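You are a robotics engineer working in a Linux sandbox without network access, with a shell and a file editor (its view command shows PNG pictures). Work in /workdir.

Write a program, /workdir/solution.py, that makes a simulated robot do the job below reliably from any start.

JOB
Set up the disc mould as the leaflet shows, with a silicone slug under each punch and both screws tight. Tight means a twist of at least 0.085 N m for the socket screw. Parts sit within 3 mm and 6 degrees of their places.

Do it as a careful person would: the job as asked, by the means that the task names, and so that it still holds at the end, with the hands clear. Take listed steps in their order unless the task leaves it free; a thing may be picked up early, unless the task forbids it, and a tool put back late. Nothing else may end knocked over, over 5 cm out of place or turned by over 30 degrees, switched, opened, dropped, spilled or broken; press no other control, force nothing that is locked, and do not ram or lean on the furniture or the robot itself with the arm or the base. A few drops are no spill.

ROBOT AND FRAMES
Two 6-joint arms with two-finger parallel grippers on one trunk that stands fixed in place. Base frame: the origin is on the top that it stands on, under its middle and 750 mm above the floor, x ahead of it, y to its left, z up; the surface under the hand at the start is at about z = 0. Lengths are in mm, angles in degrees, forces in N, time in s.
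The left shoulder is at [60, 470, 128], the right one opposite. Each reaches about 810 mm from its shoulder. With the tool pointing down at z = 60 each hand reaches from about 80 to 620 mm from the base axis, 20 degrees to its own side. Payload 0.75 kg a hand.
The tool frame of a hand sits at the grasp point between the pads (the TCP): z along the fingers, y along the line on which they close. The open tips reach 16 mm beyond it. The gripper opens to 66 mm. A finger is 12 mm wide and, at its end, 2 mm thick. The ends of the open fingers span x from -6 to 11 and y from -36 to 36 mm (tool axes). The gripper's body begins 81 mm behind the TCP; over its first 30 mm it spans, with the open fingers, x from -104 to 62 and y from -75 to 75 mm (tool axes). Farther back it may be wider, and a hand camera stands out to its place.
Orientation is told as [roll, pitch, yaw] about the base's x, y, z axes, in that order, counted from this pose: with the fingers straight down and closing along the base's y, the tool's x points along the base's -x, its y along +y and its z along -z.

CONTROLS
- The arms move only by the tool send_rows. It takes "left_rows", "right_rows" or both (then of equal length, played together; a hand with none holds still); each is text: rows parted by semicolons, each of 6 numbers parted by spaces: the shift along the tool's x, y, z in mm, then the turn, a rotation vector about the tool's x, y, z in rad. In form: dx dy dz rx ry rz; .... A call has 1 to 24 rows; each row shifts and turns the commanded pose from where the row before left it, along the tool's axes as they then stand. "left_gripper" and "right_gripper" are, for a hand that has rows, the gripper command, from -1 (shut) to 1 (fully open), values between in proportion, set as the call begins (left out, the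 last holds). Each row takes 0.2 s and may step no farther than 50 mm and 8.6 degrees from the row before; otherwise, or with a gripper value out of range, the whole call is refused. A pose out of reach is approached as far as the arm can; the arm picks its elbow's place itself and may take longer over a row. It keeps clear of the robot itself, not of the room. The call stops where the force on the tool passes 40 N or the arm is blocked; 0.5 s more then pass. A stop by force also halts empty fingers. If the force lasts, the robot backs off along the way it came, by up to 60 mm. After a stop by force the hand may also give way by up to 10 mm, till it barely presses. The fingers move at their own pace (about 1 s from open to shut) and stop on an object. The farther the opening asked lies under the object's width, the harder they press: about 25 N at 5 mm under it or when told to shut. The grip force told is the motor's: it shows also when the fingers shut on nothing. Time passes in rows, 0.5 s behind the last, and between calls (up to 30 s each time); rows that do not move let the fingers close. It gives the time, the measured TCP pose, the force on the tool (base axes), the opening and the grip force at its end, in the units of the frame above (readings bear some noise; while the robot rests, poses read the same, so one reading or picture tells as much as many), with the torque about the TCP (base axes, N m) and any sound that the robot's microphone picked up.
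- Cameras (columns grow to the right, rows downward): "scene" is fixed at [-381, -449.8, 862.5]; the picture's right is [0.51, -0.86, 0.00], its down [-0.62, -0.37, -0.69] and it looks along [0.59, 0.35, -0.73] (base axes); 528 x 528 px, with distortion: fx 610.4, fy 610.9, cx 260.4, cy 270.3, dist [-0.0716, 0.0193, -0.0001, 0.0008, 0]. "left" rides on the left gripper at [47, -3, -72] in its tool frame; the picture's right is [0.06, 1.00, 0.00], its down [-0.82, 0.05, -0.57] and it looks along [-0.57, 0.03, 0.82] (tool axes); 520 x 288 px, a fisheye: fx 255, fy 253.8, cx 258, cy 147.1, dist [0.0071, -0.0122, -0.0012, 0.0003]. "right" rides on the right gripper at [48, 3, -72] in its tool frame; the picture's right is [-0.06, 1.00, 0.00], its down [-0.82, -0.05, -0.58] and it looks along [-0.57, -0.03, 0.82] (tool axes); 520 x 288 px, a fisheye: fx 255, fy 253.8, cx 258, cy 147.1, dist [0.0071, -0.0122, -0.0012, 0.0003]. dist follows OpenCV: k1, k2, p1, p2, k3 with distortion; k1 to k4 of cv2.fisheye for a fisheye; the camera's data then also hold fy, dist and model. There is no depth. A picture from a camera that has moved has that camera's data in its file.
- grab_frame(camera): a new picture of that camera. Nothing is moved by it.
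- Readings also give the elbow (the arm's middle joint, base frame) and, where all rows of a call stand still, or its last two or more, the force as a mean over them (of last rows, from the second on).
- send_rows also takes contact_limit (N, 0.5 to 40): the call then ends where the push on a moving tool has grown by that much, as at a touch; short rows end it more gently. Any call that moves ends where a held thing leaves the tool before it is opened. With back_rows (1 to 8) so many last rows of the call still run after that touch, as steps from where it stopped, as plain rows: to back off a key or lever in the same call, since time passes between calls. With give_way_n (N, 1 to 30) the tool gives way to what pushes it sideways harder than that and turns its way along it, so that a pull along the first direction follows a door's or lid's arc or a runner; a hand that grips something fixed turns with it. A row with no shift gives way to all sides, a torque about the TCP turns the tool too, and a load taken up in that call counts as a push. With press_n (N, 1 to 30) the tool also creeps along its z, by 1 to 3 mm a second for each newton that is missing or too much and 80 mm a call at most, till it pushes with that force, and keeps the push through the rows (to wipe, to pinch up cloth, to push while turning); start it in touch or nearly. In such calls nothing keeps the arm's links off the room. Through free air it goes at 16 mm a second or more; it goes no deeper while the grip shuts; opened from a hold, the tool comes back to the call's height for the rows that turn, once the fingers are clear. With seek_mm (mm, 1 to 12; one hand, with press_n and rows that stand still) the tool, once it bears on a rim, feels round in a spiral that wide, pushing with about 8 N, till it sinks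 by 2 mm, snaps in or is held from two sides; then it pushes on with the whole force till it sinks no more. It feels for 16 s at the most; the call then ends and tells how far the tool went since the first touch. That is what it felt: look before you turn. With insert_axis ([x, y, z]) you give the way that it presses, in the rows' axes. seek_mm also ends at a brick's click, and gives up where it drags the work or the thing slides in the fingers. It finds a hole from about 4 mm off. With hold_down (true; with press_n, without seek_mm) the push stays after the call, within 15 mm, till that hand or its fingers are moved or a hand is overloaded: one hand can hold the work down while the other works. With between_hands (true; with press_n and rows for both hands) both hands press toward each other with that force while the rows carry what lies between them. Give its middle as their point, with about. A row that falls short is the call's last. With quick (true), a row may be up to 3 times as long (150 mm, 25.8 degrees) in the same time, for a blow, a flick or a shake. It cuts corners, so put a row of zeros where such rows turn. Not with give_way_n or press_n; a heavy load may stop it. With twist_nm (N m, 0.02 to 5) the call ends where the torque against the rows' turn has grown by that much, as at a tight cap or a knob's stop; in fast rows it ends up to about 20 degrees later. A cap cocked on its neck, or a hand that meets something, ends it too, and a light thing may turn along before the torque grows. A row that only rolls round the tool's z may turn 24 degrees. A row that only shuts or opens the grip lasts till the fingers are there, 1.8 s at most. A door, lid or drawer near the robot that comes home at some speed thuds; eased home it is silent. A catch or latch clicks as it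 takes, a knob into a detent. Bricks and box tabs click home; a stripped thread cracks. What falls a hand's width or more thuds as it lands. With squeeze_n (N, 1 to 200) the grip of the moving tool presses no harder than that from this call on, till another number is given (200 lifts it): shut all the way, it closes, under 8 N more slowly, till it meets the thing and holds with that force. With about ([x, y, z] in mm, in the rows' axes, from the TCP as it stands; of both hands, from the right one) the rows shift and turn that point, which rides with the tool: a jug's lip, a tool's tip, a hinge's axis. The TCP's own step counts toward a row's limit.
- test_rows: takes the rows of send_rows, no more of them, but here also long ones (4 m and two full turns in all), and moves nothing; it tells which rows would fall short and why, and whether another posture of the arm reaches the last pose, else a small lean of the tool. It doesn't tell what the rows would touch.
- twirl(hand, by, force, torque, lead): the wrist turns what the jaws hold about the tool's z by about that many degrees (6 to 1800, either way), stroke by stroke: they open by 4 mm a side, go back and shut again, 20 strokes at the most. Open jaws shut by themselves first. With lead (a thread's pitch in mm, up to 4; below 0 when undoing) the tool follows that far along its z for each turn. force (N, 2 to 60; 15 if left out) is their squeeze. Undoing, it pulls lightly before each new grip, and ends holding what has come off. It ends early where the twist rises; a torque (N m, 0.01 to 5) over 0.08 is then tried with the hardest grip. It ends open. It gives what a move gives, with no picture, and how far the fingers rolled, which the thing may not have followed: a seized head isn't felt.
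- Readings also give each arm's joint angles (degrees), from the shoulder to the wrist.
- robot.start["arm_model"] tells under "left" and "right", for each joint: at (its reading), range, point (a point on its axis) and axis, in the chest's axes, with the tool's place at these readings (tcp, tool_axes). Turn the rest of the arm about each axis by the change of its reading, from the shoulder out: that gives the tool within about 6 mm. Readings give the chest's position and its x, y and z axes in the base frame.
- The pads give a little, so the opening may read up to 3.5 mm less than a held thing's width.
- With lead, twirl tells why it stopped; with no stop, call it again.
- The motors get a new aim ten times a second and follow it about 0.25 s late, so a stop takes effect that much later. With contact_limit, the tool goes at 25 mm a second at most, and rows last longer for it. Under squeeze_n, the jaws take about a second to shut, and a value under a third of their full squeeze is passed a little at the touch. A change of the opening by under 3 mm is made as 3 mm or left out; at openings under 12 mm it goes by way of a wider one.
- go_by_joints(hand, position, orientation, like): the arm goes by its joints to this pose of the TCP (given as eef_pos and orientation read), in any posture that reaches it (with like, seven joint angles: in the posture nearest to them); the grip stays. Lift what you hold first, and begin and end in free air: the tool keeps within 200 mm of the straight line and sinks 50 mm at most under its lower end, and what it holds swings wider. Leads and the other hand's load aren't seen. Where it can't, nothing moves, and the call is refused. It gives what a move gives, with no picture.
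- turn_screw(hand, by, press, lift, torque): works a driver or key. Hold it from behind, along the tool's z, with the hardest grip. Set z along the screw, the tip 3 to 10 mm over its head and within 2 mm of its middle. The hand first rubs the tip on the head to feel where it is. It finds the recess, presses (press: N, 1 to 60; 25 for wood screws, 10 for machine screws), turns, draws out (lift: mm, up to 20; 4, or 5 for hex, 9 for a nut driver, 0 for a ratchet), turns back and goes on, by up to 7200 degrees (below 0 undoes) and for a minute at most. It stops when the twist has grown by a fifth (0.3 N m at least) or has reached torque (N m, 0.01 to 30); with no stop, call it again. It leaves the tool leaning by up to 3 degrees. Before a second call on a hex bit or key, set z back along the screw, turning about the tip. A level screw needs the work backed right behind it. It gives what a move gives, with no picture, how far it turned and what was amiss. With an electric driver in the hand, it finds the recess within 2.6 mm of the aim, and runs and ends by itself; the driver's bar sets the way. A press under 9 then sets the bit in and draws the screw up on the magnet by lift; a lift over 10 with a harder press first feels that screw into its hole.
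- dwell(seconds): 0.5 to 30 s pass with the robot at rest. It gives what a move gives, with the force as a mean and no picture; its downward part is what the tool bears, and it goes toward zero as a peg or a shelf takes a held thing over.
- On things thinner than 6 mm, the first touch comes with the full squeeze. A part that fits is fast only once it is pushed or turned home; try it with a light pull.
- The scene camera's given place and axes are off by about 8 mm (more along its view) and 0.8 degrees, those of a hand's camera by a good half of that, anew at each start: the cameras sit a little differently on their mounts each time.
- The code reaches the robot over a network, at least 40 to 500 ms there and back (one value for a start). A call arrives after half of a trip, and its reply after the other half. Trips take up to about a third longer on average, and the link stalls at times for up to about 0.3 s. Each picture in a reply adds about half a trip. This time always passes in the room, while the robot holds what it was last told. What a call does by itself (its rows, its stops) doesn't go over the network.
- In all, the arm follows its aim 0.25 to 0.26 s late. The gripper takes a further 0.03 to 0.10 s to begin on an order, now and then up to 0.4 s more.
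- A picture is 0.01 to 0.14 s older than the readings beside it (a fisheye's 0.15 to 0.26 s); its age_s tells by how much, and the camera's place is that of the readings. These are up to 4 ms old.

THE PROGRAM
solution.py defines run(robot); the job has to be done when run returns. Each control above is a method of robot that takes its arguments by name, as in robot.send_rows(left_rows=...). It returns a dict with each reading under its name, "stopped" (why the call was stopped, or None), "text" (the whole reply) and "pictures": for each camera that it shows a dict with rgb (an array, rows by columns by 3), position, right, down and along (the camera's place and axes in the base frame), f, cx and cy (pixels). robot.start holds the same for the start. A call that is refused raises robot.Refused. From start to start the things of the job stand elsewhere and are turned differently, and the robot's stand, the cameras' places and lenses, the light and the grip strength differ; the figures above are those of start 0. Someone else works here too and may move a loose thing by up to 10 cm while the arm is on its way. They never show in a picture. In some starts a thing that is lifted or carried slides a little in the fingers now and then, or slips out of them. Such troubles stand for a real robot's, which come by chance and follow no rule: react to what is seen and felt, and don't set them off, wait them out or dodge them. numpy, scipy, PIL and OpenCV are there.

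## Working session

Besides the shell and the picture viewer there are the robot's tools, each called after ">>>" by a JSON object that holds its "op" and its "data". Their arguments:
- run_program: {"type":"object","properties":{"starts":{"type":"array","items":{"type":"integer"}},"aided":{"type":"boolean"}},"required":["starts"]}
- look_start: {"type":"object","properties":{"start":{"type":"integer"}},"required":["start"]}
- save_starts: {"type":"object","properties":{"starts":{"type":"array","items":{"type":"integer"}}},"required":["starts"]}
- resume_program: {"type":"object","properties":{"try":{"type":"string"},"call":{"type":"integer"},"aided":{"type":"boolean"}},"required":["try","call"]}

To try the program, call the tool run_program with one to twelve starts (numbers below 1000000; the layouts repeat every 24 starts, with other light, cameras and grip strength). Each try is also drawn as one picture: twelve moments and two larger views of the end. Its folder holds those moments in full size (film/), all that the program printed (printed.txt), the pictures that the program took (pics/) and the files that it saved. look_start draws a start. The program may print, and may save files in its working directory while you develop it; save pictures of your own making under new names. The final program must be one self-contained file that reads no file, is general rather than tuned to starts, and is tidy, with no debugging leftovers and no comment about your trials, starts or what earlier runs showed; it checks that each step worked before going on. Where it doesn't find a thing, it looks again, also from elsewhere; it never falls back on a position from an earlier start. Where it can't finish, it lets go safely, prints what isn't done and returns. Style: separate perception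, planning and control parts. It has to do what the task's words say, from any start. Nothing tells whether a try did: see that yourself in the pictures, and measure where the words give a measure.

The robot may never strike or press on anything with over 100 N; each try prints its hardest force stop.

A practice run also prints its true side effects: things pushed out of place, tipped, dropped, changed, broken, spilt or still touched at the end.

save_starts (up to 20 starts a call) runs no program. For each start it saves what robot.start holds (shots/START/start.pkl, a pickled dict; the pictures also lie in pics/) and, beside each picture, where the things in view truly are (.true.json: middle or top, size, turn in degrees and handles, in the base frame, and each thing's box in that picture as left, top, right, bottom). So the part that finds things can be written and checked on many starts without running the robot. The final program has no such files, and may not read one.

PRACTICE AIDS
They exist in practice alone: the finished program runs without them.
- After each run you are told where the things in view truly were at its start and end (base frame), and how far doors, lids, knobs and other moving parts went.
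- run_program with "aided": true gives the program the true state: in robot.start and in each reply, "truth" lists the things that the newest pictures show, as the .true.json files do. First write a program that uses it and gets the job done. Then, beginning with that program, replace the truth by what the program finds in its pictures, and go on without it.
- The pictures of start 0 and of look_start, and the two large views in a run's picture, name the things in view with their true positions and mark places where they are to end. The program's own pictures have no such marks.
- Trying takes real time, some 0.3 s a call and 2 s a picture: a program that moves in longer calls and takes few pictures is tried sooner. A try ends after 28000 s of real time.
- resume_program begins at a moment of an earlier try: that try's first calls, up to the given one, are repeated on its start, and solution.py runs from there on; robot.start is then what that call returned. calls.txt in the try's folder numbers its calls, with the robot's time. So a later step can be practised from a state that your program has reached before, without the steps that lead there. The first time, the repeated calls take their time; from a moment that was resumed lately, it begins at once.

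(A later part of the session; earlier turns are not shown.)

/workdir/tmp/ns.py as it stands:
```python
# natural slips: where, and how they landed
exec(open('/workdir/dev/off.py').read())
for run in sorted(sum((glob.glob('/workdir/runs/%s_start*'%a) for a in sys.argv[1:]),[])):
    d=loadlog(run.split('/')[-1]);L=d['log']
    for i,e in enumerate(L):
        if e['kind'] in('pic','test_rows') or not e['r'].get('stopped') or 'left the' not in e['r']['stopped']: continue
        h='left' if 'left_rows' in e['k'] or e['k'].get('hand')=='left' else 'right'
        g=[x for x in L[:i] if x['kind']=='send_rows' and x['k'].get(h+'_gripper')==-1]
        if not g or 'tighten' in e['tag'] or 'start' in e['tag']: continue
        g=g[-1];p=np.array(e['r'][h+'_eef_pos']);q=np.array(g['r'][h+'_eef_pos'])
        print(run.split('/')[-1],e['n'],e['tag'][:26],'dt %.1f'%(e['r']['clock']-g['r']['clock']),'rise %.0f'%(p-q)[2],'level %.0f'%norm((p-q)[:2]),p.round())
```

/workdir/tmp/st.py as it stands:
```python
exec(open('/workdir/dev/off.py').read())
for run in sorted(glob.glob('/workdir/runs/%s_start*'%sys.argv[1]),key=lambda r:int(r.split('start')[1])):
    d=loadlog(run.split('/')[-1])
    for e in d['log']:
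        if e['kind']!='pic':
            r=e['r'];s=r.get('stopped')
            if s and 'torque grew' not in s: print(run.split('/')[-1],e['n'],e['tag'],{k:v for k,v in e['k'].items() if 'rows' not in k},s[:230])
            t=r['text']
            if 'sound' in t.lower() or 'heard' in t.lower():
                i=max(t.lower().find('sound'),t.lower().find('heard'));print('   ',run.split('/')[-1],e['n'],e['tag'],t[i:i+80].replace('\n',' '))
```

```bash
cd /workdir; cat src/00_head.py src/10_shapes.py
```

```text
"""Sets up the disc mould: inserts, retainer plate, screws, slugs, punches, pillars, press plate, thermometer.

Parts of the file:
  shapes      what the parts and the robot measure
  perception  shapes fitted to the pictures of the hand cameras, and the arms calibrated from them
  planning    kinematics, clearances, choice of grasps and paths
  control     moves, grips and insertions
  job         the leaflet's steps, each one checked

Lengths are in mm. Poses are 4 x 4 matrices; a_b is the pose of frame b in frame a.
"""
import copy
import itertools
from collections import Counter, defaultdict
from dataclasses import dataclass, field

import cv2
import numpy as np
from numpy.linalg import inv, norm
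from scipy.spatial.transform import Rotation

UP = np.array([0.0, 0.0, 1.0])
TOOL_DOWN = np.diag([-1.0, 1.0, -1.0])


class Trouble(Exception):
    """A step did not work."""


class Absent(Trouble):
    """A part is not where it was thought to be."""


class Askew(Trouble):
    """A part cannot be set in as it is held."""


class NoSlug(Askew):
    """A punch has sunk too deep."""


class MouldMoved(Trouble):
    """The mould is not where it was seen before."""


def first_of(option):
    return option[0]


def pose(position=(0, 0, 0), rotation=None):
    matrix = np.eye(4)
    matrix[:3, 3] = position
    if rotation is not None:
        matrix[:3, :3] = rotation
    return matrix


def turn(rotvec):
    return cv2.Rodrigues(np.array(rotvec, float))[0]


def rotvec_of(rotation):
    return Rotation.from_matrix(rotation).as_rotvec()


def flat_pose(x, y, yaw=0.0, z=0.0):
    """An upright pose; yaw in degrees."""
    return pose((x, y, z), turn(UP * np.radians(yaw)))


def yaw_of(matrix):
    return np.degrees(np.arctan2(matrix[1, 0], matrix[0, 0]))


def tilt_of(matrix):
    return np.degrees(np.arccos(np.clip(matrix[2, 2], -1, 1)))


def wrap(degrees, period=360.0):
    return (degrees + period / 2) % period - period / 2


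def step_pose(step):
    """The pose of a shift and a rotation vector."""
    return pose(step[:3], turn(step[3:6]))


def step_of(matrix):
    return np.r_[matrix[:3, 3], rotvec_of(matrix[:3, :3])]


def pose_gap(a, b):
    """Shift and turn, in their parent's axes, that take pose b to pose a."""
    return np.r_[a[:3, 3] - b[:3, 3], rotvec_of(a[:3, :3] @ b[:3, :3].T)]


def shifted(matrix, shift):
    return pose(shift) @ matrix


def carry(matrix, points):
    return np.asarray(points, float) @ matrix[:3, :3].T + matrix[:3, 3]


# ======================================================================================================
# Shapes
# ======================================================================================================

def ring(x, y, z, radius, count):
    """Points and tangents of a level circle."""
    angle = (np.arange(count) + 0.5) * 2 * np.pi / count
    cos, sin, one = np.cos(angle), np.sin(angle), np.ones(count)
    return np.c_[x + radius * cos, y + radius * sin, z * one], np.c_[-sin, cos, 0 * one]


def line(start, end, count):
    """Points and tangents of a straight edge."""
    start, span = np.array(start, float), np.subtract(end, start, dtype=float)
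    share = (np.arange(count) + 0.5) / count
    return start + share[:, None] * span, np.tile(span / norm(span), (count, 1))


def join(curves):
    return np.vstack([c[0] for c in curves]), np.vstack([c[1] for c in curves])


def sight_span(start, end, low, high):
    """The shares of sight lines, from start to end, between which one coordinate lies within low..high."""
    run = np.where(np.abs(end - start) < 1e-9, 1e-9, end - start)
    a, b = (low - start) / run, (high - start) / run
    return np.minimum(a, b), np.maximum(a, b)


@dataclass(frozen=True)
class Round:
    """A turned part, standing on z = 0: cylinders (radius, from z, to z), and the radius of a bore in its top.

    Its rests are the tilts at which it may lie once it has fallen over.
    """
    name: str
    colour: str
    steps: tuple
    bore: float = 0.0
    rests: tuple = ()

    @property
    def height(self):
        return self.steps[-1][2]

    @property
    def radius(self):
        return max(step[0] for step in self.steps)

    def top_edges(self):
        radii = [r for r in (self.steps[-1][0], self.bore) if r]
        return join([ring(0, 0, self.height, r, 24) for r in radii])

    def edges(self, eye):
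        """The edges that an eye at this place of the part's frame can see."""
        curves = [ring(0, 0, self.height, self.bore, 36)] if self.bore else []
        bearing, distance = np.arctan2(eye[1], eye[0]), norm(eye[:2])
        for radius, low, high in self.steps:
            count = int(np.clip(4 * radius, 20, 48))
            curves += [ring(0, 0, low, radius, count), ring(0, 0, high, radius, count)]
            if distance > 1.3 * radius:
                for angle in bearing + np.arccos(radius / distance) * np.array([-1, 1]):
                    x, y = radius * np.cos(angle), radius * np.sin(angle)
                    curves.append(line((x, y, low), (x, y, high), int(np.clip((high - low) / 2.5, 2, 30))))
        points, tangents = join(curves)
        seen = ~self.hides(points, eye, -0.05)
        return points[seen], tangents[seen]

    def hides(self, points, eye, swell):
        hidden = np.zeros(len(points), bool)
        run = (eye - points)[:, :2]
        nearest = -(points[:, :2] * run).sum(1) / ((run ** 2).sum(1) + 1e-9)
        for radius, low, high in self.steps:
            first, last = sight_span(points[:, 2], eye[2], low - swell, high + swell)
            first, last = np.maximum(first, 0), np.minimum(last, 1)
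            share = np.clip(nearest, first, np.maximum(first, last))
            hidden |= (first < last) & (norm(points[:, :2] + share[:, None] * run, axis=1) < radius + swell)
        return hidden

    def face(self):
        """Points of the top face."""
        outer = self.steps[-1][0]
        radii = [(outer + self.bore) / 2] if self.bore else [0.3 * outer, 0.65 * outer]
        return join([ring(0, 0, self.height, r, 16) for r in radii])[0]

    def surround(self, margin):
        """Points of the ground around it."""
        return ring(0, 0, 0, self.radius + margin, 24)[0]

    def skin(self):
        """Points all over it."""
        return np.vstack([ring(0, 0, z, r, 8)[0] for r, low, high in self.steps
                          for z in np.linspace(low, high, int((high - low) / 15) + 2)])

    def distance(self, points):
        out = norm(points[:, :2], axis=1)
        return np.min([np.hypot(np.maximum(out - r, 0), np.maximum(np.maximum(low - points[:, 2], points[:, 2] - high), 0))
                       for r, low, high in self.steps], axis=0)


@dataclass(frozen=True)
class Block:
    """A flat part, lying on z = 0 about its middle, with holes (x, y, radius) in its top."""
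    name: str
    colour: str
    length: float
    width: float
    height: float
    holes: tuple = ()
    rests = ()

    def corners(self, z, margin=0.0):
        x, y = self.length / 2 + margin, self.width / 2 + margin
        return np.array([(x, y, z), (-x, y, z), (-x, -y, z), (x, -y, z)])

    def rim(self, z, spacing, margin=0.0):
        corners = self.corners(z, margin)
        return [line(a, b, int(norm(b - a) / spacing) + 1) for a, b in zip(corners, np.roll(corners, -1, 0))]

    def top_edges(self):
        return join(self.rim(self.height, 8) + [ring(x, y, self.height, r, 16) for x, y, r in self.holes if r > 5])

    def edges(self, eye):
        return join(self.rim(self.height, 3.5)
                    + [ring(x, y, self.height, r, int(np.clip(3.5 * r, 12, 40))) for x, y, r in self.holes])

    def hides(self, points, eye, swell):
        half = np.array([self.length, self.width, self.height]) / 2
        middle = UP * half
        first, last = sight_span(points, eye, middle - half - swell, middle + half + swell)
        return np.maximum(first.max(1), 0) < np.minimum(last.min(1), 1)

    def face(self):
        x, y = np.meshgrid(np.linspace(-0.46, 0.46, 13) * self.length, np.linspace(-0.38, 0.38, 4) * self.width)
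        points = np.c_[x.ravel(), y.ravel(), np.full(x.size, self.height)]
        for x, y, radius in self.holes:
            points = points[norm(points[:, :2] - (x, y), axis=1) > radius + 2]
        return points

    def surround(self, margin):
        return join(self.rim(0, 15, margin))[0]

    def skin(self):
        return join(self.rim(0, 20) + self.rim(self.height, 20) + [(self.corners(0), self.corners(0))])[0]

    def distance(self, points):
        half = np.array([self.length, self.width, self.height]) / 2
        return norm(np.maximum(np.abs(points - UP * half) - half, 0), axis=1)


@dataclass(frozen=True)
class Stack:
    """Things that are put together and seen as one."""
    members: tuple

    def edges(self, eye):
        curves = []
        for member in self.members:
            points, tangents = member.shape.edges(carry(inv(member.pose), eye))
            points, tangents = carry(member.pose, points), tangents @ member.pose[:3, :3].T
            seen = ~hidden_by([other for other in self.members if other is not member], points, eye)
            curves.append((points[seen], tangents[seen]))
        return join(curves)


def hidden_by(things, points, eye, swell=0.7):
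    hidden = np.zeros(len(points), bool)
    for thing in things:
        own = inv(thing.pose)
        hidden |= thing.shape.hides(carry(own, points), carry(own, eye), swell)
    return hidden


def holes(places, radius, shift=0.0):
    return tuple((x + shift, y, radius) for x, y in places)


# Places in the bolster's frame; its x runs toward the thermometer's end.
POCKETS = ((-48.0, 0.0), (-12.0, 0.0), (24.0, 0.0))
SCREW_HOLES = ((-80.0, -13.0), (56.0, 13.0))
PILLAR_HOLES = ((-80.0, 13.0), (56.0, -13.0))
THERMOMETER_HOLE = (88.0, 0.0)
PLATE_MIDDLE = (-12.0, 0.0)

BOLSTER = Block("bolster", "steel", 200.0, 66.0, 28.0, holes(POCKETS, 15.2) + holes(PILLAR_HOLES, 6.1)
                + holes(SCREW_HOLES, 2.6) + holes([THERMOMETER_HOLE], 3.0))
RETAINER = Block("retainer plate", "red", 160.0, 50.0, 12.0, holes(POCKETS, 12.9, 12) + holes(PILLAR_HOLES, 6.6, 12)
                 + holes(SCREW_HOLES, 3.4, 12))
PRESS_PLATE = Block("press plate", "blue", 160.0, 50.0, 12.0, holes(PILLAR_HOLES, 6.8, 12))
RACK = Block("rack", "beige", 240.0, 40.0, 26.0)
INSERT = Round("insert", "steel", ((14.75, 0.0, 18.3), (12.25, 18.3, 39.6)), bore=9.0, rests=(90, 180))
SLUG = Round("slug", "white", ((8.3, 1.0, 10.3),), rests=(90,))
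PUNCH = Round("punch", "brass", ((8.4, 0.0, 16.0), (11.95, 16.0, 26.7)), rests=(76, 180))
SCREW = Round("screw", "black", ((2.5, 0.0, 19.0), (4.65, 19.0, 26.0)), rests=(83, 180))
PILLAR = Round("pillar", "steel", ((5.85, 0.0, 79.3),), rests=(90,))
THERMOMETER = Round("thermometer", "white", ((2.9, 0.0, 37.5), (14.6, 37.5, 46.5)), rests=(73, 90, 180))
KEY_STAND = Block("key's stand", "beige", 60.0, 45.0, 18.0)
KEY_ROOM = Block("hex key", "black", 130.0, 50.0, 23.0)
RACK_SLOTS = ((SCREW, -99.5, 13.0), (SCREW, -57.5, 13.0), (PILLAR, -10.0, 4.0), (PILLAR, 40.0, 4.0),
              (THERMOMETER, 98.0, 4.0))
RACKED = (SCREW, PILLAR, THERMOMETER)
BORE_BOTTOM, SLUG_THICKNESS, SLUG_TOP_RADIUS = 20.0, 11.0, 7.6
LEAFLET_WIDTH, LEAFLET_HEIGHT, LEAFLET_LEAN = 400.0, 300.0, 22.0

# The point of the tool, between the fingertips, at which parts are gripped.
PINCH = np.array([3.0, 0.0, 15.5])


class Fingers:
    """The fingers in the tool's frame. Their y is counted outward from the half opening."""

    TIP_NEAR = np.array([8.47, 0.22, 16.7])
    TIP_FAR = np.array([-1.52, -0.09, 15.76])
    ROOT_FAR = np.array([-21.83, 5.59, -40.0])
    BACK_NEAR = np.array([17.15, 22.87, -30.0])

    def __init__(self, opening):
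        self.opening = opening

    def both(self, points):
        return [np.multiply(points, (1, side, 1)) + (0, side * self.opening / 2, 0) for side in (-1, 1)]

    def edges(self, eye):
        curves = []
        for near, far, root, back in self.both([self.TIP_NEAR, self.TIP_FAR, self.ROOT_FAR, self.BACK_NEAR]):
            curves += [line(0.85 * near + 0.15 * far, 0.15 * near + 0.85 * far, 8), line(far, root, 30),
                       line(near, 0.4 * near + 0.6 * back, 24)]
        return join(curves)

    def outlines(self):
        """For each finger, its outline from the back over the tip to the root."""
        near, far, root, back = self.TIP_NEAR, self.TIP_FAR, self.ROOT_FAR, self.BACK_NEAR
        return self.both([back, (back + near) / 2, near, far, (far + root) / 2, root, 1.3 * root - 0.3 * far])


@dataclass(eq=False)
class Thing:
    """A shape at a pose."""
    shape: object
    pose: np.ndarray

    @property
    def place(self):
        return self.pose[:3, 3]

    @property
    def middle(self):
        return carry(self.pose, UP * self.shape.height / 2)

    @property
    def fallen(self):
        return tilt_of(self.pose) > 45

    def seen_from(self, frame):
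        return Thing(self.shape, inv(frame) @ self.pose)


def tilted(shape, middle, yaw, tilt):
    """The pose of a part with its middle at this place, and its top tilted toward this yaw."""
    return flat_pose(*middle[:2], yaw, middle[2]) @ pose(rotation=turn((0, np.radians(tilt), 0))) @ pose(-UP * shape.height / 2)


def resting(shape, place, yaw, tilt):
    """The pose of a part that rests on the bench with its middle over this place."""
    if not tilt:
        return flat_pose(*place[:2], yaw)
    sunk = tilted(shape, (*place[:2], 0), yaw, tilt)
    return shifted(sunk, -UP * carry(sunk, [(r, 0, z) for r, low, high in shape.steps for z in (low, high)])[:, 2].min())


def nearest_rest(shape, matrix):
    return min((0, *shape.rests), key=lambda rest: abs(rest - tilt_of(matrix)))


def yaw_at(shape, matrix, tilt):
    """The way in which a part points at this tilt. A turned part that stands has no yaw."""
    if isinstance(shape, Block):
        return yaw_of(matrix)
    return np.degrees(np.arctan2(matrix[1, 2], matrix[0, 2])) if tilt % 180 else 0.0


def is_propped(shape, matrix):
    """Whether a part could not rest at this tilt on a level."""
    return abs(nearest_rest(shape, matrix) - tilt_of(matrix)) > 10


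def at_rest(shape, matrix):
    """The pose with its tilt set right, unless the part is propped."""
    propped = is_propped(shape, matrix)
    if propped and isinstance(shape, Block):
        return matrix
    tilt = tilt_of(matrix) if propped else nearest_rest(shape, matrix)
    return tilted(shape, Thing(shape, matrix).middle, yaw_at(shape, matrix, tilt), tilt)


def on_bench(shape, matrix):
    """The nearest pose in which a part rests on the bench."""
    tilt = nearest_rest(shape, matrix)
    return resting(shape, Thing(shape, matrix).middle, yaw_at(shape, matrix, tilt), tilt)


MAST = (Thing(Round("mast", "grey", ((51.0, 0.0, 42.0), (37.0, 42.0, 102.0))), pose()),
        Thing(Round("pole", "grey", ((21.0, 0.0, 600.0),)), pose((-3, 0, 95), turn((0, np.radians(-18), 0)))))
ARM_FOOT = Round("arm's foot", "black", ((108.0, 0.0, 72.0), (50.0, 72.0, 150.0)))
ARM_FEET = {"left": Thing(ARM_FOOT, pose((60, 470, 0))), "right": Thing(ARM_FOOT, pose((60, -470, 0)))}
```

```bash
cd /workdir; cat tmp/sc.py; python tmp/sc.py 034; python tmp/st.py 034; python tmp/ns.py 034
```

```text
exec(open('/workdir/dev/off.py').read())
for run in sorted(sum((glob.glob('/workdir/runs/%s_start*'%a) for a in sys.argv[1:]),[]),key=lambda r:int(r.split('start')[1])):
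    d=loadlog(run.split('/')[-1]);H={};g=[]
    for e in d['log']:
        if e['kind']=='pic':
            for t in e['truth'] or []:
                if t['name']=='socket screw' and 30<t['centre'][2]<42:
                    k=t['centre'][1]>d['B'][1,3];v=(int(t['centre'][2]),int(t['yaw']),t['tilt'])
                    if not H.setdefault(k,[]) or H[k][-1]!=v:H[k].append(v)
        elif 'screw' in e['tag']:
            for h in('left','right'):
                if 7<e['r'][h+'_finger_gap']<10:g.append(e['r'][h+'_gripper_force'])
    print(run.split('/')[-1],'grip %.1f'%np.median(g) if g else '')
    for k,v in H.items():
        first=[x for x in v if x[0]==39 and x[2]==0];home=[x[1] for x in v if x[0]==33]
        print('    ',k,' '.join('%d/%d'%x[:2]+('t%d'%x[2] if x[2] else '') for x in v),'| past 6 turns:',[int(wrap(first[-1][1]-y)) for y in home] if first else '')
034_start41 grip 33.0
     True 39/3t13 36/-111 35/130 33/-104 33/-103 33/-114 33/-115 | past 6 turns: 
     False 39/-77 36/42 33/-79 33/-89 33/-115 33/-118 | past 6 turns: [2, 12, 38, 41]
034_start42 grip 20.0
     True 39/-37 36/74 33/-28 33/-34 33/-42 33/-47 33/-48 33/-49 | past 6 turns: [-9, -3, 5, 10, 11, 12]
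034_start43 grip 28.0
     True 39/-53 36/71 33/-38 33/-49 33/-63 33/-66 | past 6 turns: [-15, -4, 10, 13]
     False 33/-87 | past 6 turns: 
034_start44 grip 33.0
     True 39/-68 36/74 33/-47 33/-86 33/-103 33/-104 | past 6 turns: [-21, 18, 35, 36]
     False 39/-65t15 38/93 35/-19 33/-33 33/-49 33/-51 | past 6 turns: 
034_start45 grip 33.0
     True 39/-63 36/71 | past 6 turns: []
     False 39/-80 36/43 33/-76 33/-84 33/-96 33/-98 | past 6 turns: [-4, 4, 16, 18]
034_start46 grip 33.0
     True 39/-57 36/76 33/-45 33/-50 33/-70 33/-72 | past 6 turns: [-12, -7, 13, 15]
     False 33/-84 | past 6 turns: 
034_start47 grip 33.0
     True 41/-107t13 38/-43 34/-159 33/72 33/55 33/54 | past 6 turns: 
034_start48 grip 23.0
     False 39/-89 36/38 33/-83 33/-90 33/-97 33/-103 33/-107 33/-106 | past 6 turns: [-6, 1, 8, 14, 18, 17]
034_start49 grip 33.0
     True 41/-8t15 33/-120 | past 6 turns: 
     False 39/38 36/166 33/48 33/38 33/24 33/22 | past 6 turns: [-10, 0, 14, 16]
034_start50 grip 33.0
     True 39/-39 36/95 34/-162 33/-23 33/-38 33/-56 33/-59 33/-58 | past 6 turns: [-16, -1, 17, 20, 19]
034_start51 grip 23.0
     True 39/-60 36/74 33/-39 33/-55 33/-64 33/-68 33/-72 | past 6 turns: [-21, -5, 4, 8, 12]
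034_start52 grip 33.0
     True 39/-46 36/75 33/-42 33/-43 33/-57 33/-59 33/-58 | past 6 turns: [-4, -3, 11, 13, 12]
     False 33/-98 | past 6 turns: 
034_start43 232 4 set in the retainer plate at (-12.0, 0.0) {} stopped in row 6 (left hand): the held thing left the tool; the commanded pose is now the measured one
034_start44 486 9 tighten the screw at (56.0, 13.0) {'quick': False} stopped in row 14 (right hand): the force on the tool passed its limit at 40 N (the readings are from after the stop); the commanded pose is now the measured one
034_start47 804 13 set in the slug at (24.0, 0.0) {'right_gripper': -1.0} stopped in row 1 (right hand): the force on the tool passed its limit at 40 N (the readings are from after the stop); the commanded pose is now the measured one
034_start49 282 6 start the screw at (-80.0, -13.0) {'left_gripper': -1.0} stopped in row 1 (left hand): the force on the tool passed its limit at 51 N (the readings are from after the stop); the commanded pose is now the measured one
034_start43 232 4 set in the retainer plat dt 5.9 rise 93 level 125 [180.  58. 112.]
```

```bash
cd /workdir
cp -r src tmp/src034; cat src/50_hand.py src/52_insert.py
```

```text
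# ======================================================================================================
# Control: one hand
# ======================================================================================================

def read_pose(reply, side):
    angles = Rotation.from_euler("xyz", reply[f"{side}_orientation"], degrees=True)
    return pose(reply[f"{side}_eef_pos"], angles.as_matrix() @ TOOL_DOWN)


def rows_between(commands):
    return [step_of(inv(a) @ b) for a, b in zip(commands, commands[1:])]


class Hand:
    """Takes a hand to true poses. Its commands lead the soft joints by their sag and their friction."""

    FRICTION = np.array([0.17, 0.7, 0.33, 0.2, 0.25, 0.2])
    ROWS_PER_CALL = 24

    def __init__(self, robot, side, calibration):
        self.robot, self.side, self.calibration = robot, side, calibration
        self.arm = calibration.arms[side]
        self.reply = robot.start
        self.command = read_pose(self.reply, side)
        self.heading = np.zeros(6)
        self.held = None

    @property
    def joints(self):
        return self.arm.joints(read_pose(self.reply, self.side))

    @property
    def tool(self):
        return self.calibration.tool(self.side, self.joints)

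    @property
    def opening(self):
        return self.reply[f"{self.side}_finger_gap"]

    @property
    def squeeze(self):
        return self.reply[f"{self.side}_gripper_force"]

    @property
    def force(self):
        return np.array(self.reply[f"{self.side}_ft_force"])

    def grips(self, width):
        """Whether the shut fingers are on a thing of this width."""
        return -3.8 < self.opening - width < 1.8

    def call(self, control, **arguments):
        """Calls a control of the robot. Returns why it was stopped, if it was."""
        try:
            self.reply = control(**arguments)
        except self.robot.Refused as refusal:
            raise Trouble(f"the {self.side} arm refused a move: {refusal}") from None
        if self.reply["stopped"]:
            self.command = read_pose(self.reply, self.side)
        return self.reply["stopped"]

    def send(self, rows, **options):
        """Sends rows. Returns why they were stopped, if they were."""
        for first in range(0, len(rows), self.ROWS_PER_CALL):
            part = rows[first:first + self.ROWS_PER_CALL]
            text = "; ".join(" ".join(f"{value:.5f}" for value in row) for row in part)
            stopped = self.call(self.robot.send_rows, **{f"{self.side}_rows": text}, **options)
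            if stopped:
                return stopped
            for row in part:
                self.command = self.command @ step_pose(row)
        return None

    def insist(self, stopped):
        if stopped:
            raise Trouble(f"the {self.side} arm was {stopped}")

    def set_opening(self, opening):
        self.send(np.zeros((1, 6)), **{f"{self.side}_gripper": float(np.clip(2 * opening / WIDEST_OPENING - 1, -1, 1))})

    def command_for(self, joints):
        _, points, _ = self.arm.chain(joints)
        reach = norm((points[4] - points[1])[:2]) / 450
        return self.arm.tool(joints + np.array([0, -0.9 * reach, -0.47, 0, -0.15, 0]) + self.FRICTION * self.heading)

    def rows_along(self, path):
        """Rows that take the joint readings along a path."""
        before, commands = self.joints, [self.command]
        for joints in path:
            moves = np.abs(joints - before) > 0.04
            self.heading = np.where(moves, np.sign(joints - before), self.heading)
            before, start = np.where(moves, joints, before), commands[-1]
            step = step_of(inv(start) @ self.command_for(joints))
            count = int(max(norm(step[:3]) / 48, norm(step[3:]) / 0.147)) + 1
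            commands += [start @ step_pose(step * (k + 1) / count) for k in range(count)]
        return rows_between(commands)

    def follow(self, path):
        """Follows a path of joint readings, and comes to rest."""
        self.insist(self.send([*self.rows_along(path), np.zeros(6)]))

    def relax(self):
        """Commands the arm to stay where it is, so that it presses on nothing."""
        self.heading[:] = 0
        self.insist(self.send(self.rows_along([self.joints])))

    def regain_step(self):
        """Relaxes the arm by a command that is not a step from the last one, since a sum of rows drifts."""
        self.heading[:] = 0
        command = self.command_for(self.joints)
        angles = Rotation.from_matrix(command[:3, :3] @ TOOL_DOWN).as_euler("xyz", degrees=True)
        try:
            self.insist(self.call(self.robot.go_by_joints, hand=self.side, position=command[:3, 3].tolist(),
                                  orientation=angles.tolist(), like=self.reply[f"{self.side}_joint angles"]))
            self.command = command
        except Trouble:
            self.relax()

    def swing(self, *stations):
        """Goes through these joint readings in free air."""
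        self.regain_step()
        stations = (self.joints,) + stations
        self.follow([joints for a, b in zip(stations, stations[1:]) for joints in self.arm.between(a, b)])

    def slide(self, target, pace=12.0):
        """Goes straight to a true pose, by so many mm a row."""
        start = self.tool
        step = step_of(inv(start) @ target)
        count = int(max(norm(step[:3]), 200 * norm(step[3:])) / pace) + 1
        self.follow([self.calibration.joints(self.side, start @ step_pose(step * (k + 1) / count)) for k in range(count)])

    def rise(self, height):
        self.slide(shifted(self.tool, UP * height), 8)

    def turn_joints(self, turns, **options):
        """Turns the joints' commands by these degrees, one row each. The other joints keep theirs, and stay stuck.

        Returns why it was stopped, if it was.
        """
        aim, commands = self.arm.joints(self.command), [self.command]
        for change in turns:
            heading = np.where(np.abs(change) > 1e-6, np.sign(change), self.heading)
            aim = aim + change + 0.8 * self.FRICTION * (heading - self.heading)
            self.heading = heading
            commands.append(self.arm.tool(aim))
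        return self.send(rows_between(commands), **options)

    def nudge(self, *turns):
        self.insist(self.turn_joints(turns))

    def slopes(self, point):
        """Shift of a point of the tool, and turn of the tool, per degree of each joint."""
        tool = self.tool
        return self.arm.jacobian(self.arm.joints(tool), carry(tool, point))

    def home_in(self, target):
        """Takes the point between the fingertips to a place near by. Returns what it still misses by."""
        for attempt in range(6):
            miss, slopes = target - carry(self.tool, PINCH), self.slopes(PINCH)
            turns = steering(slopes, miss)
            turns *= norm(slopes[:3] * turns, axis=0) > 0.7 + 0.1 * attempt
            if not turns.any():
                break
            self.nudge(np.clip(0.7 * turns, -0.8, 0.8))
        if self.heading.any():
            self.relax()
        return norm(target - carry(self.tool, PINCH))

    def look(self):
        data = self.robot.grab_frame(camera=self.side)["pictures"][self.side]
        picture = Picture(data, self.side, self.joints, self.opening)
        if self.side in self.calibration.mounts:
            picture.mask_fingers(self.calibration.mount(self.side))
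        return picture


# ======================================================================================================
# Control: setting a held part into a hole, and turning a screw
# ======================================================================================================

class Probe:
    """Fine moves of a held part's foot, made with as few joints as will do.

    The force readings are too rough for light parts. A touch shows instead as a lag: the foot stays behind its
    command, and the soft arm presses with about 1.5 N for each millimetre of it. Sideways the wrist gives easily,
    so a chamfer guides the part.
    """

    TOUCH = 3.0
    ENTRY = 2.6
    MOST_FORCE = 10.0

    def __init__(self, hand):
        self.hand, self.held = hand, hand.held
        self.free_lag = self.lag

    @property
    def pose(self):
        return self.hand.tool @ self.held.pose

    @property
    def height(self):
        return self.pose[2, 3]

    @property
    def lag(self):
        hand = self.hand
        return carry(hand.arm.tool(hand.joints) - hand.command, self.held.place)[2]

    @property
    def slopes(self):
        return self.hand.slopes(self.held.place)

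    def bears(self, lag):
        """Whether the foot stays so far behind, or the force on it is more than friction accounts for."""
        return self.lag - self.free_lag > lag or self.hand.force[2] > self.MOST_FORCE

    def back_off(self):
        """Lifts the foot clear, by the shoulder alone."""
        height = self.height + 5
        for _ in range(8):
            if self.height > height:
                break
            self.hand.nudge(SHOULDER * 5 / self.slopes[2, 1])

    def enter(self, goal):
        """Comes down by the shoulder while waist and wrist steer. Tells whether the foot went in at the goal pose."""
        flat = isinstance(self.held.shape, Block)
        self.free_lag, tolerance = np.inf, 0.6
        for _ in range(36):
            before, slopes, off = self.height, self.slopes, pose_gap(goal, self.pose)
            gap = -off[2]
            if gap < -self.ENTRY:
                return True
            if gap < 1.5 and not np.isfinite(self.free_lag):
                self.free_lag = self.lag
            if self.bears(self.TOUCH if gap < 1.5 else 2 * self.TOUCH):
                return False
            steer = steering(slopes, off[:3], off[5] if flat else None) * (1 - SHOULDER)
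            miss = norm((slopes @ steer)[[0, 1, 5]] * (1, 1, 65 * flat))
            steers = miss > (0.4 if gap > 0.8 else 1.1)
            waits = gap < 4 and miss > tolerance and steers
            tolerance += 0.12 * waits
            down = 0 if waits else np.clip(gap - 2.5, 1.7, 3)
            self.hand.nudge(np.clip(0.6 * steer, -0.8, 0.8) * steers - SHOULDER * down / slopes[2, 1])
            note('     gap %.1f miss %.1f down %.1f lag %.1f' % (gap, miss, down, self.lag - self.free_lag), (self.pose - goal)[:3, 3], self.hand.force[2])  #DEV
            if down and goal[2, 3] + 0.8 < self.height < before - 0.8:
                self.free_lag = self.lag
        return False

    def sink(self, height):
        """Goes straight down to a height, or until it bears on something."""
        for _ in range(40):
            if self.height < height or self.bears(self.TOUCH + 1):
                break
            self.hand.nudge(np.linalg.solve(self.slopes, np.r_[0, 0, -2.2, 0, 0, 0]))
        note('     sunk %.1f lag %.1f' % (self.height - height, self.lag - self.free_lag), self.hand.force[2])  #DEV

    def wiggle(self, radius, twist):
        """Leans round a circle by waist and wrist, and twists to and fro by some degrees."""
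        slopes = self.slopes
        across, along = radius / norm(slopes[:2, 0]), radius / norm(slopes[:3, 4])
        offsets = [np.sin(angle / 4) * (WAIST * across * np.cos(angle) + PITCH * along * np.sin(angle)
                                        + ROLL * twist * np.sin(1.5 * angle)) for angle in np.linspace(0, 4 * np.pi, 17)]
        self.hand.nudge(*np.diff(offsets, axis=0))


class Turner:
    """Turns a screw with the fingertips, stroke by stroke. The wrist alone moves, so that the arm keeps its height."""

    SLOW, QUICK = 8.0, 21.0   # degrees a row

    def __init__(self, hand, foot, first, last):
        self.hand, self.foot, self.first, self.span = hand, foot, first, first - last
        self.squeeze = 0.0

    @property
    def start(self):
        return turning_pose(self.foot, self.first)

    @property
    def advance(self):
        """How far one stroke takes a free screw down."""
        return SCREW_PITCH * self.span / 360

    def roll(self, degrees, pace, **options):
        """Rolls clockwise around the point between the fingertips. Returns why it was stopped, if it was."""
        arm, count = self.hand.arm, int(abs(degrees) / pace) + 1
        path = [self.hand.joints]
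        centre = carry(arm.tool(path[0]), PINCH)
        for _ in range(count):
            joints = path[-1] + ROLL * arm.sign * degrees / count
            point = carry(arm.tool(joints), PINCH)
            joints[3:5] += np.linalg.solve(arm.jacobian(joints, point)[:2, 3:5], (centre - point)[:2])
            path.append(joints)
        return self.hand.turn_joints([*np.diff(path, axis=0), np.zeros(6)], quick=pace > self.SLOW, **options)

    def stroke(self, pace, **options):
        """Grips the head, rolls, opens and rolls back. Tells whether the twist asked for has ended the roll."""
        hand = self.hand
        if norm(pose_gap(hand.tool, self.start)[:3]) > 4:
            hand.slide(self.start, 5)
        hand.regain_step()
        miss = hand.home_in(carry(self.start, PINCH))
        hand.set_opening(0)
        gripped, self.squeeze, before = hand.grips(2 * SCREW.radius), hand.squeeze, hand.joints[5]
        was = hand.opening, carry(hand.tool, PINCH) - carry(self.start, PINCH)  #DEV
        stopped = gripped and self.roll(self.span, pace, **options)
        note('  stroke', pace, options, '%.1f' % miss, *was, self.squeeze, hand.opening, carry(hand.tool, PINCH) - carry(self.start, PINCH), 'turned %.0f' % abs(hand.joints[5] - before), stopped and stopped[:90])  #DEV
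        if stopped:
            hand.relax()
        hand.set_opening(TURNING_OPENING)
        if not gripped:
            raise Absent("the fingers find no screw's head")
        hand.insist(self.roll((before - hand.joints[5]) * hand.arm.sign, self.QUICK))
        return "torque grew" in (stopped or "")

    def reaches(self, twist, strokes):
        """Whether the screw bears this twist, in N m, within so many strokes."""
        return any(self.stroke(self.SLOW, twist_nm=twist) for _ in range(strokes))
```

```bash
cd /workdir; cat src/60_fitter.py
```

```text
# ======================================================================================================
# Control: going about, and looking round
# ======================================================================================================

class Hands:
    """Both hands. One is at work while the other is parked."""

    def __init__(self, robot, bench):
        self.bench = bench
        self.of = {side: Hand(robot, side, bench.calibration) for side in SIDES}
        self.at_work = None

    @property
    def carrier(self):
        """The hand that holds a part, if one does."""
        return next((hand for hand in self.of.values() if hand.held), None)

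    def use(self, side):
        """The hand of this side, with the other one out of its way."""
        if self.at_work and self.at_work.side != side:
            self.park()
        self.at_work = self.of[side]
        return self.at_work

    def space(self, obstacles):
        return Space(self.at_work.side, [*self.bench.things(), *obstacles], self.at_work.opening, self.at_work.held)

    def travel(self, tool, obstacles=()):
        hand = self.at_work
        path = self.space(obstacles).path(hand.arm.joints(hand.tool), hand.arm.joints(tool))
        hand.swing(*[hand.calibration.joints(hand.side, hand.arm.tool(joints)) for joints in path])

    def park(self):
        if self.at_work:
            self.travel(self.at_work.arm.tool(PARK))
            self.at_work = None

    def withdraw(self):
        """Backs the hand at work away from a trouble, and notes where it has lost a part."""
        hand = self.at_work
        if hand is None:
            return
        hand.relax()
        if hand.held and hand.opening < 2:
            hand.held, self.bench.missed_at = None, carry(hand.tool, PINCH)
        if not hand.held and hand.squeeze > 5:
            hand.set_opening(hand.opening + 14)
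        hand.rise(np.clip(150 - hand.tool[2, 3], 0, 45))

    def free(self, tools, least_gap, obstacles=()):
        """Those of these poses at which the hand at work has room."""
        return [tool for tool, gap in zip(tools, self.space(obstacles).postures(tools)[1]) if gap > least_gap]

    def pictures_from(self, tools, obstacles=()):
        for tool in tools:
            self.travel(tool, obstacles)
            yield self.at_work.look()

    def open_hand(self, side):
        """The hand of this side, with its fingers out of its camera's way."""
        hand = self.use(side)
        if hand.opening < WIDEST_OPENING - 6:
            self.travel(hand.arm.tool(NEAR_VIEW + WAIST * np.clip(hand.joints[0], 20, 90)))
            hand.set_opening(WIDEST_OPENING)
        return hand

    def look_over(self, side, shift=0.0):
        """Pictures of all the bench that one hand can see."""
        arm = self.open_hand(side).arm
        return list(self.pictures_from(self.free([arm.tool(joints + WAIST * shift) for joints in SURVEY[side]], 22)))

    def look_at(self, place, side=None):
        """Pictures of a place from near by; with the nearer hand, unless one is named."""
        hand = self.open_hand(side or ("left" if place[1] > 0 else "right"))
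        free = (next(iter(self.free(tools, 22)), None) for tools in views_of(hand.arm, place))
        return list(self.pictures_from([tool for tool in free if tool is not None][:4]))


def mount_of(start, side):
    """The camera's pose on the gripper as the robot tells it."""
    data = start["pictures"][side]
    axes = Rotation.from_matrix(np.c_[data["right"], data["down"], data["along"]]).as_matrix()
    return inv(read_pose(start, side)) @ pose(data["position"], axes)


class Scout:
    """Takes the hand cameras round until the bench's things are known."""

    def __init__(self, hands, start):
        self.hands, self.bench, self.start = hands, hands.bench, start

    def calibrate(self):
        """Finds the cameras' mounts and the bolster. Returns the pictures that it took, for each side."""
        hands, calibration, pictures = self.hands, self.bench.calibration, {}
        calibration.sightings.clear()
        calibration.mounts.clear()
        for side in SIDES:
            pictures[side] = hands.look_over(side)
            calibration.set_mount(side, *fit_mount(pictures[side], mount_of(self.start, side)))
            for picture in pictures[side]:
                picture.mask_fingers(calibration.mount(side))
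        for shift in (8, -8, None):
            if self.bench.find_mould(pictures["left"] + pictures["right"]):
                return pictures
            for side in SIDES if shift else ():
                pictures[side] += hands.look_over(side, shift)
        raise Trouble("the bolster is not in sight")

    def survey(self):
        """Calibrates the arms and finds everything."""
        bench = self.bench
        for hand in self.hands.of.values():
            if hand is not self.hands.at_work:
                hand.swing(PARK)
        pictures = self.calibrate()
        bench.find_rack(pictures["right"])
        bench.find_leaflet(pictures["left"] + pictures["right"])
        for side in SIDES[::-1]:
            close = self.hands.look_at(bench.mould.place, side)
            bench.learn_from(bench.mould, close + pictures[side])
            pictures[side] += close
        if bench.rack:
            bench.learn_from(bench.rack, pictures["right"])
        for shape in (RETAINER, PRESS_PLATE):
            bench.find_spares(shape, 1, pictures["left"])
            for plate in bench.spares(shape):
                bench.learn_from(plate, pictures["left"])
        bench.find_leaflet(pictures["left"] + pictures["right"])
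        bench.find_key(pictures["right"])
        for shape in (INSERT, PUNCH, SLUG):
            bench.find_spares(shape, len(POCKETS), pictures[HANDLING[shape].side])

    def provide(self, shape, count):
        """Looks for parts of a shape while fewer than this count are known: where one was last missed, then all over."""
        bench, (first, second) = self.bench, sides_for(shape)

        def lacking():
            return len(bench.spares(shape)) < count

        def examine(place):
            pictures = self.hands.look_at(place)
            if shape in RACKED:
                bench.find_in_rack(shape, pictures)
            if lacking():
                bench.find_near(shape, place, pictures)

        missed_at, bench.missed_at = bench.missed_at, None
        if lacking() and missed_at is not None:
            examine(missed_at)
        for side, shift in ((first, 0), (second, 0), (first, 9)):
            if not lacking():
                return
            pictures = self.hands.look_over(side, shift)
            if shape in RACKED:
                bench.find_in_rack(shape, pictures)
            else:
                bench.find_spares(shape, count, pictures, least_support=0.2)
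            for suspect in bench.suspects(shape, pictures)[:2] if lacking() and pictures else ():
                if lacking():
                    examine(suspect)
        if not bench.spares(shape):
            raise Absent(f"no {shape.name} is in sight")

    def search_mould(self):
        """Looks for the mould with an empty hand, while the other keeps what it holds."""
        sides = [side for side, hand in self.hands.of.items() if not hand.held]
        if not any(self.bench.find_mould_again(self.hands.look_over(side, shift)) for shift in (0, 9) for side in sides):
            raise MouldMoved("the mould is not in sight")

    def pictures_over(self, point, obstacle):
        """Yields close pictures of a point of the mould, by the hand at work if that has room there."""
        hands = self.hands
        for side in sorted(SIDES, key=lambda side: hands.of[side] is not hands.at_work):
            tools = hands.free(views_over(hands.use(side).arm, point), 6, [obstacle])
            yield from hands.pictures_from(tools, [obstacle])
            if len(tools) > 1:
                return

    def inspect(self, seat, felt):
        """Looks into a seat. Returns whether its part is home, and else the part, if it sits there high or cocked.

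        That the hand has just felt the part go home counts as much as one picture.
        """
        bench, member = self.bench, Thing(seat.shape, seat.at(seat.home))
        highest = Thing(seat.shape, bench.mould.pose @ seat.at(seat.home if felt else seat.rim))
        top = carry(bench.mould.pose, (*seat.place, max(seat.home + seat.shape.height, seat.rim)))
        votes, views = int(felt), []
        for picture in itertools.chain([self.hands.at_work.look()] if felt else [], self.pictures_over(top, highest)):
            mould = bench.see_mould_with(picture, member)
            if mould is not None:
                views.append((picture, mould))
                votes += bench.judge(picture, mould, member, felt)
            if votes > 1:
                return True, None
        if not views and not felt:
            raise MouldMoved("the mould is not where it was")
        for picture, mould in views:
            fit = bench.see_member(picture, mould, member, rise=seat.rim - seat.home + 3, cocked=True)
            note('  cocked %.2f %.2f' % (fit.score, fit.seen), pose_gap(fit.pose, member.pose) * DEG)  #DEV
            if fit.score > 0.7 and fit.seen > 0.4:
                home = norm(fit.pose[:3, 3] - member.place) < 3 and tilt_of(fit.pose) < 6
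                return home, None if home else Thing(seat.shape, mould @ fit.pose)
        return votes > 0, None


# ======================================================================================================
# Control: taking, setting in, tightening
# ======================================================================================================

class Fitter:
    """Handles the parts."""

    # Where the foot is aimed, from the hole as seen, at one attempt after another.
    AIMS = ((0, 0), (0, 0), *ring(0, 0, 0, 1.2, 4)[0][:, :2], (0, 0), *ring(0, 0, 0, 2.2, 6)[0][:, :2])
    SNUG_TWIST, TIGHT_TWIST = 0.06, 0.085

    def __init__(self, hands):
        self.hands, self.bench = hands, hands.bench
        self.failed_grasps = []
        self.was_at_seat = False

    def take(self, seat, parts, look=True):
        """Takes one of these parts for a seat and lifts it."""
        bench, shape = self.bench, seat.shape
        grasp = Route(bench, seat, self.failed_grasps).grasp(parts)
        self.failed_grasps.append(grasp)
        hand, part, (part_tool, width) = self.hands.use(grasp.side), grasp.part, grip_on(shape, grasp.lean)
        seen, over = bench.pose_of(part), overhang(shape, inv(part_tool))
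        note(' take', shape.name, grasp.side, grasp.lean, grasp.spin, seen[:3, 3], round(tilt_of(seen)))  #DEV
        hand.set_opening(grasp.opening)
        self.hands.travel(drawn_back(grasp.tool(seen), over + HOVER))
        if look:
            seen = bench.see_spare(hand.look(), part)
        if look and seen is not None:
            hand.slide(drawn_back(grasp.tool(seen), over + 6))
            seen = bench.see_spare(hand.look(), part, seen)
        if seen is None:
            bench.refute(part)
            raise Absent(f"the {shape.name} is not where it was")
        tool, frame = grasp.tool(seen), grasp.frame(seen)
        hand.slide(tool, 6)
        if all(hand.home_in(carry(tool, PINCH)) > tolerance for tolerance in (3.0, 3.5)):
            raise Trouble(f"the fingers do not get to the {shape.name}")
        hand.set_opening(0)
        note('  shut', hand.opening, hand.squeeze, carry(hand.tool, PINCH) - carry(tool, PINCH))  #DEV
        if not hand.grips(width):
            bench.refute(part)
            raise Absent(f"the fingers have missed the {shape.name}")
        bench.forget(part)
        self.failed_grasps.remove(grasp)
        in_hand = shifted(inv(tool) @ frame, (carry(inv(hand.tool) @ tool, PINCH) - PINCH) * (1, 0, 1))
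        hand.held = Held(shape, in_hand, in_hand, width)
        hand.rise(LIFT)

    def see_held(self, picture):
        hand = self.hands.at_work
        if hand.opening < 2:
            raise Trouble(f"the {hand.held.shape.name} has slipped out")
        if self.bench.see_held(picture, hand.held) < 0.35 or not hand.grips(hand.held.width):
            raise Askew(f"the {hand.held.shape.name} lies askew in the hand")

    def see_hole(self, seat, mould=None):
        """Looks at the held part and at the mould. Returns the mould's pose as it suits this seat."""
        bench, hand = self.bench, self.hands.at_work
        picture = hand.look()
        self.see_held(picture)
        blockers = [hand.held.seen_from(bench.calibration.mount(hand.side))]
        seen = bench.see_holder(picture, bench.mould, blockers, mould)
        if seen is None:
            if mould is None:
                raise MouldMoved("the mould is not where it was")
            return mould
        hole = seat.at(seat.rim)[:3, 3]
        rim = carry(seen, hole)
        for member in bench.mould.members:
            if seat.opens_in(member):
                fit = bench.see_member(picture, seen, member, blockers)
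                note('  target %.2f %.2f' % (fit.score, fit.seen), carry(fit.pose @ inv(member.pose), hole) - hole)  #DEV
                rim = carry(seen @ fit.pose @ inv(member.pose), hole)
        level = upright(seen)
        return shifted(level, rim - carry(level, hole))

    def beside(self, tool):
        """A pose next to this one, which shows what a held plate hides."""
        options = [shifted(tool, tool[:3, 1] * shift) for shift in (-52, 52)]
        return options[np.argmax(self.hands.space(()).postures(options)[1])]

    def bring_in(self, seat):
        """Carries the held part to its seat and feels its foot into the hole. Returns the probe and the mould's pose."""
        bench, hand = self.bench, self.hands.use(self.hands.carrier.side)
        self.see_held(hand.look())
        held, planned = hand.held, hand.held.pose
        cost, spin = plan_seating(bench, hand.side, seat, planned, held.width)
        if not np.isfinite(cost):
            raise Askew(f"this grasp of the {seat.shape.name} does not suit its seat")

        def part_over(mould, gap):
            if tilt_of(inv(planned) @ held.pose) > 10:
                raise Trouble(f"the {seat.shape.name} has turned in the fingers")
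            return mould @ seat.at(seat.rim + gap) @ flat_pose(0, 0, spin)

        flat, over = isinstance(seat.shape, Block), part_over(bench.mould.pose, HOVER) @ inv(held.pose)
        self.hands.travel(self.beside(over) if flat else over)
        self.was_at_seat = True
        mould = self.see_hole(seat)
        if flat:
            hand.slide(part_over(mould, HOVER) @ inv(held.pose))
        probe = Probe(hand)
        for aim in self.AIMS:
            hand.slide(part_over(mould, 10) @ inv(held.pose), 8)
            mould = self.see_hole(seat, mould)
            note('  peck', aim, pose_gap(probe.pose, part_over(mould, 0)) * DEG)  #DEV
            if abs(probe.height - mould[2, 3] - seat.rim - 10) > 5 or tilt_of(probe.pose) > 1.2:
                hand.slide(part_over(mould, 10) @ inv(held.pose), 8)
            if probe.enter(shifted(part_over(mould, 0), (*aim, 0))):
                return probe, mould
            probe.back_off()
        raise Askew(f"the {seat.shape.name} does not go in")

    def set_in(self, seat):
        """Sets the held part into its seat and lets go. Tells whether it was felt to go home."""
        probe, mould = self.bring_in(seat)
        bottom = mould[2, 3] + seat.home + seat.fall
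        tolerance, beyond = 3.5 if seat.shape is SCREW else 1.5, 6 if seat.shape is PUNCH else 2
        probe.sink(bottom - beyond)
        for radius in (2.0, 4.0, 4.0):
            if probe.height > bottom + tolerance:
                probe.wiggle(radius, 1.0 if isinstance(seat.shape, Block) else 4.0)
                probe.sink(bottom - beyond)
        note('  sunk to %.1f' % (probe.height - mould[2, 3]))  #DEV
        if seat.shape is PUNCH and probe.height < bottom - 4.5:
            raise NoSlug("there is no slug under the punch")
        felt = probe.height < bottom + tolerance + 1 and probe.hand.grips(probe.held.width)
        self.let_go()
        return felt

    def let_go(self):
        hand, held = self.hands.at_work, self.hands.at_work.held
        hand.relax()
        hand.set_opening(held.width + HANDLING[held.shape].slack)
        hand.held = None
        hand.rise(overhang(held.shape, held.pose) + HOVER)

    def put_down(self, seat):
        """Puts the held part, which is meant for this seat, on a free place of the bench."""
        hand = self.hands.use(self.hands.carrier.side)
        rest = Route(self.bench, seat).rest(hand.side, hand.held)
        note(' put down', rest[:3, 3], round(tilt_of(rest)), round(lean_of(hand.held.pose)))  #DEV
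        self.hands.travel(shifted(rest, UP * (HOVER + 8)) @ inv(hand.held.pose))
        hand.slide(shifted(rest, UP * 9) @ inv(hand.held.pose), 8)
        probe = Probe(hand)
        probe.sink(rest[2, 3] - 3)
        self.bench.loose.append(Thing(hand.held.shape, on_bench(hand.held.shape, probe.pose)))
        self.let_go()

    def see_screw(self, screw):
        """Where the foot of a screw is that stands in the mould. Its known height rises if it is seen to be higher."""
        picture = self.hands.at_work.look()
        mould = self.bench.see_holder(picture, self.bench.mould)
        if mould is None:
            raise MouldMoved("the mould is not where it was")
        fit = self.bench.see_member(picture, mould, screw, rise=4.0)
        note('  screw %.2f %.2f' % (fit.score, fit.seen), fit.pose[:3, 3] - screw.place, screw.place[2], true_of(Seat(SCREW, screw.place[:2], 0, 0), self.bench))  #DEV
        if fit.score < 0.55:
            return carry(mould, screw.place)
        if fit.pose[2, 3] > screw.place[2] + 1.2:
            screw.place[2] = fit.pose[2, 3]
        return carry(mould, (*fit.pose[:2, 3], screw.place[2]))

    def come_to_screw(self, screw):
        """Brings the better hand over a screw, ready to turn it."""
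        mould = self.bench.mould.pose
        side, first, last = plan_strokes(self.bench.things(without=screw), carry(mould, (*screw.place[:2], SCREW_HOME)))
        hand = self.hands.use(side)
        note(' turn', side, first, last)  #DEV
        hand.set_opening(TURNING_OPENING + 6)
        self.hands.travel(turning_pose(carry(mould, screw.place) + UP * HOVER, first))
        return Turner(hand, self.see_screw(screw), first, last)

    def look_again(self, turner, screw):
        turner.hand.slide(shifted(turner.start, UP * 15), 8)
        turner.foot = self.see_screw(screw)

    def run_down(self, turner, screw, height):
        """Turns a screw until it is seen to be down to a height."""
        for _ in range(4):
            for _ in range(min(int(np.ceil((screw.place[2] - height) / turner.advance)), 5)):
                turner.stroke(Turner.QUICK)
                drop = min(turner.advance, screw.place[2] - SCREW_HOME)
                screw.place[2] -= drop
                turner.foot = turner.foot - UP * drop
            self.look_again(turner, screw)
            if screw.place[2] < height + 0.05:
                return
        raise Trouble("the screw does not go down")

    def start_screw(self, screw):
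        turner = self.come_to_screw(screw)
        self.run_down(turner, screw, SCREW_HOME + 3.5)
        turner.hand.rise(HOVER)

    def tighten(self, screw):
        """Runs a screw down and turns on while the fingers slip on its head. Tells whether the twist asked for was felt.

        The screw creeps on under the slipping fingers, and the weaker their squeeze, the more strokes that takes.
        """
        turner = self.come_to_screw(screw)
        self.run_down(turner, screw, SCREW_HOME)
        turner.reaches(self.SNUG_TWIST, 5)
        for count in range(int(np.clip(37 - turner.squeeze, 6, 16))):
            if count % 5 == 0:
                self.look_again(turner, screw)
            turner.stroke(Turner.SLOW)
        tight = turner.reaches(self.TIGHT_TWIST, 4)
        self.look_again(turner, screw)
        if screw.place[2] > SCREW_HOME + 0.05:
            raise Trouble("the screw is not down")
        turner.hand.rise(HOVER)
        return tight
```

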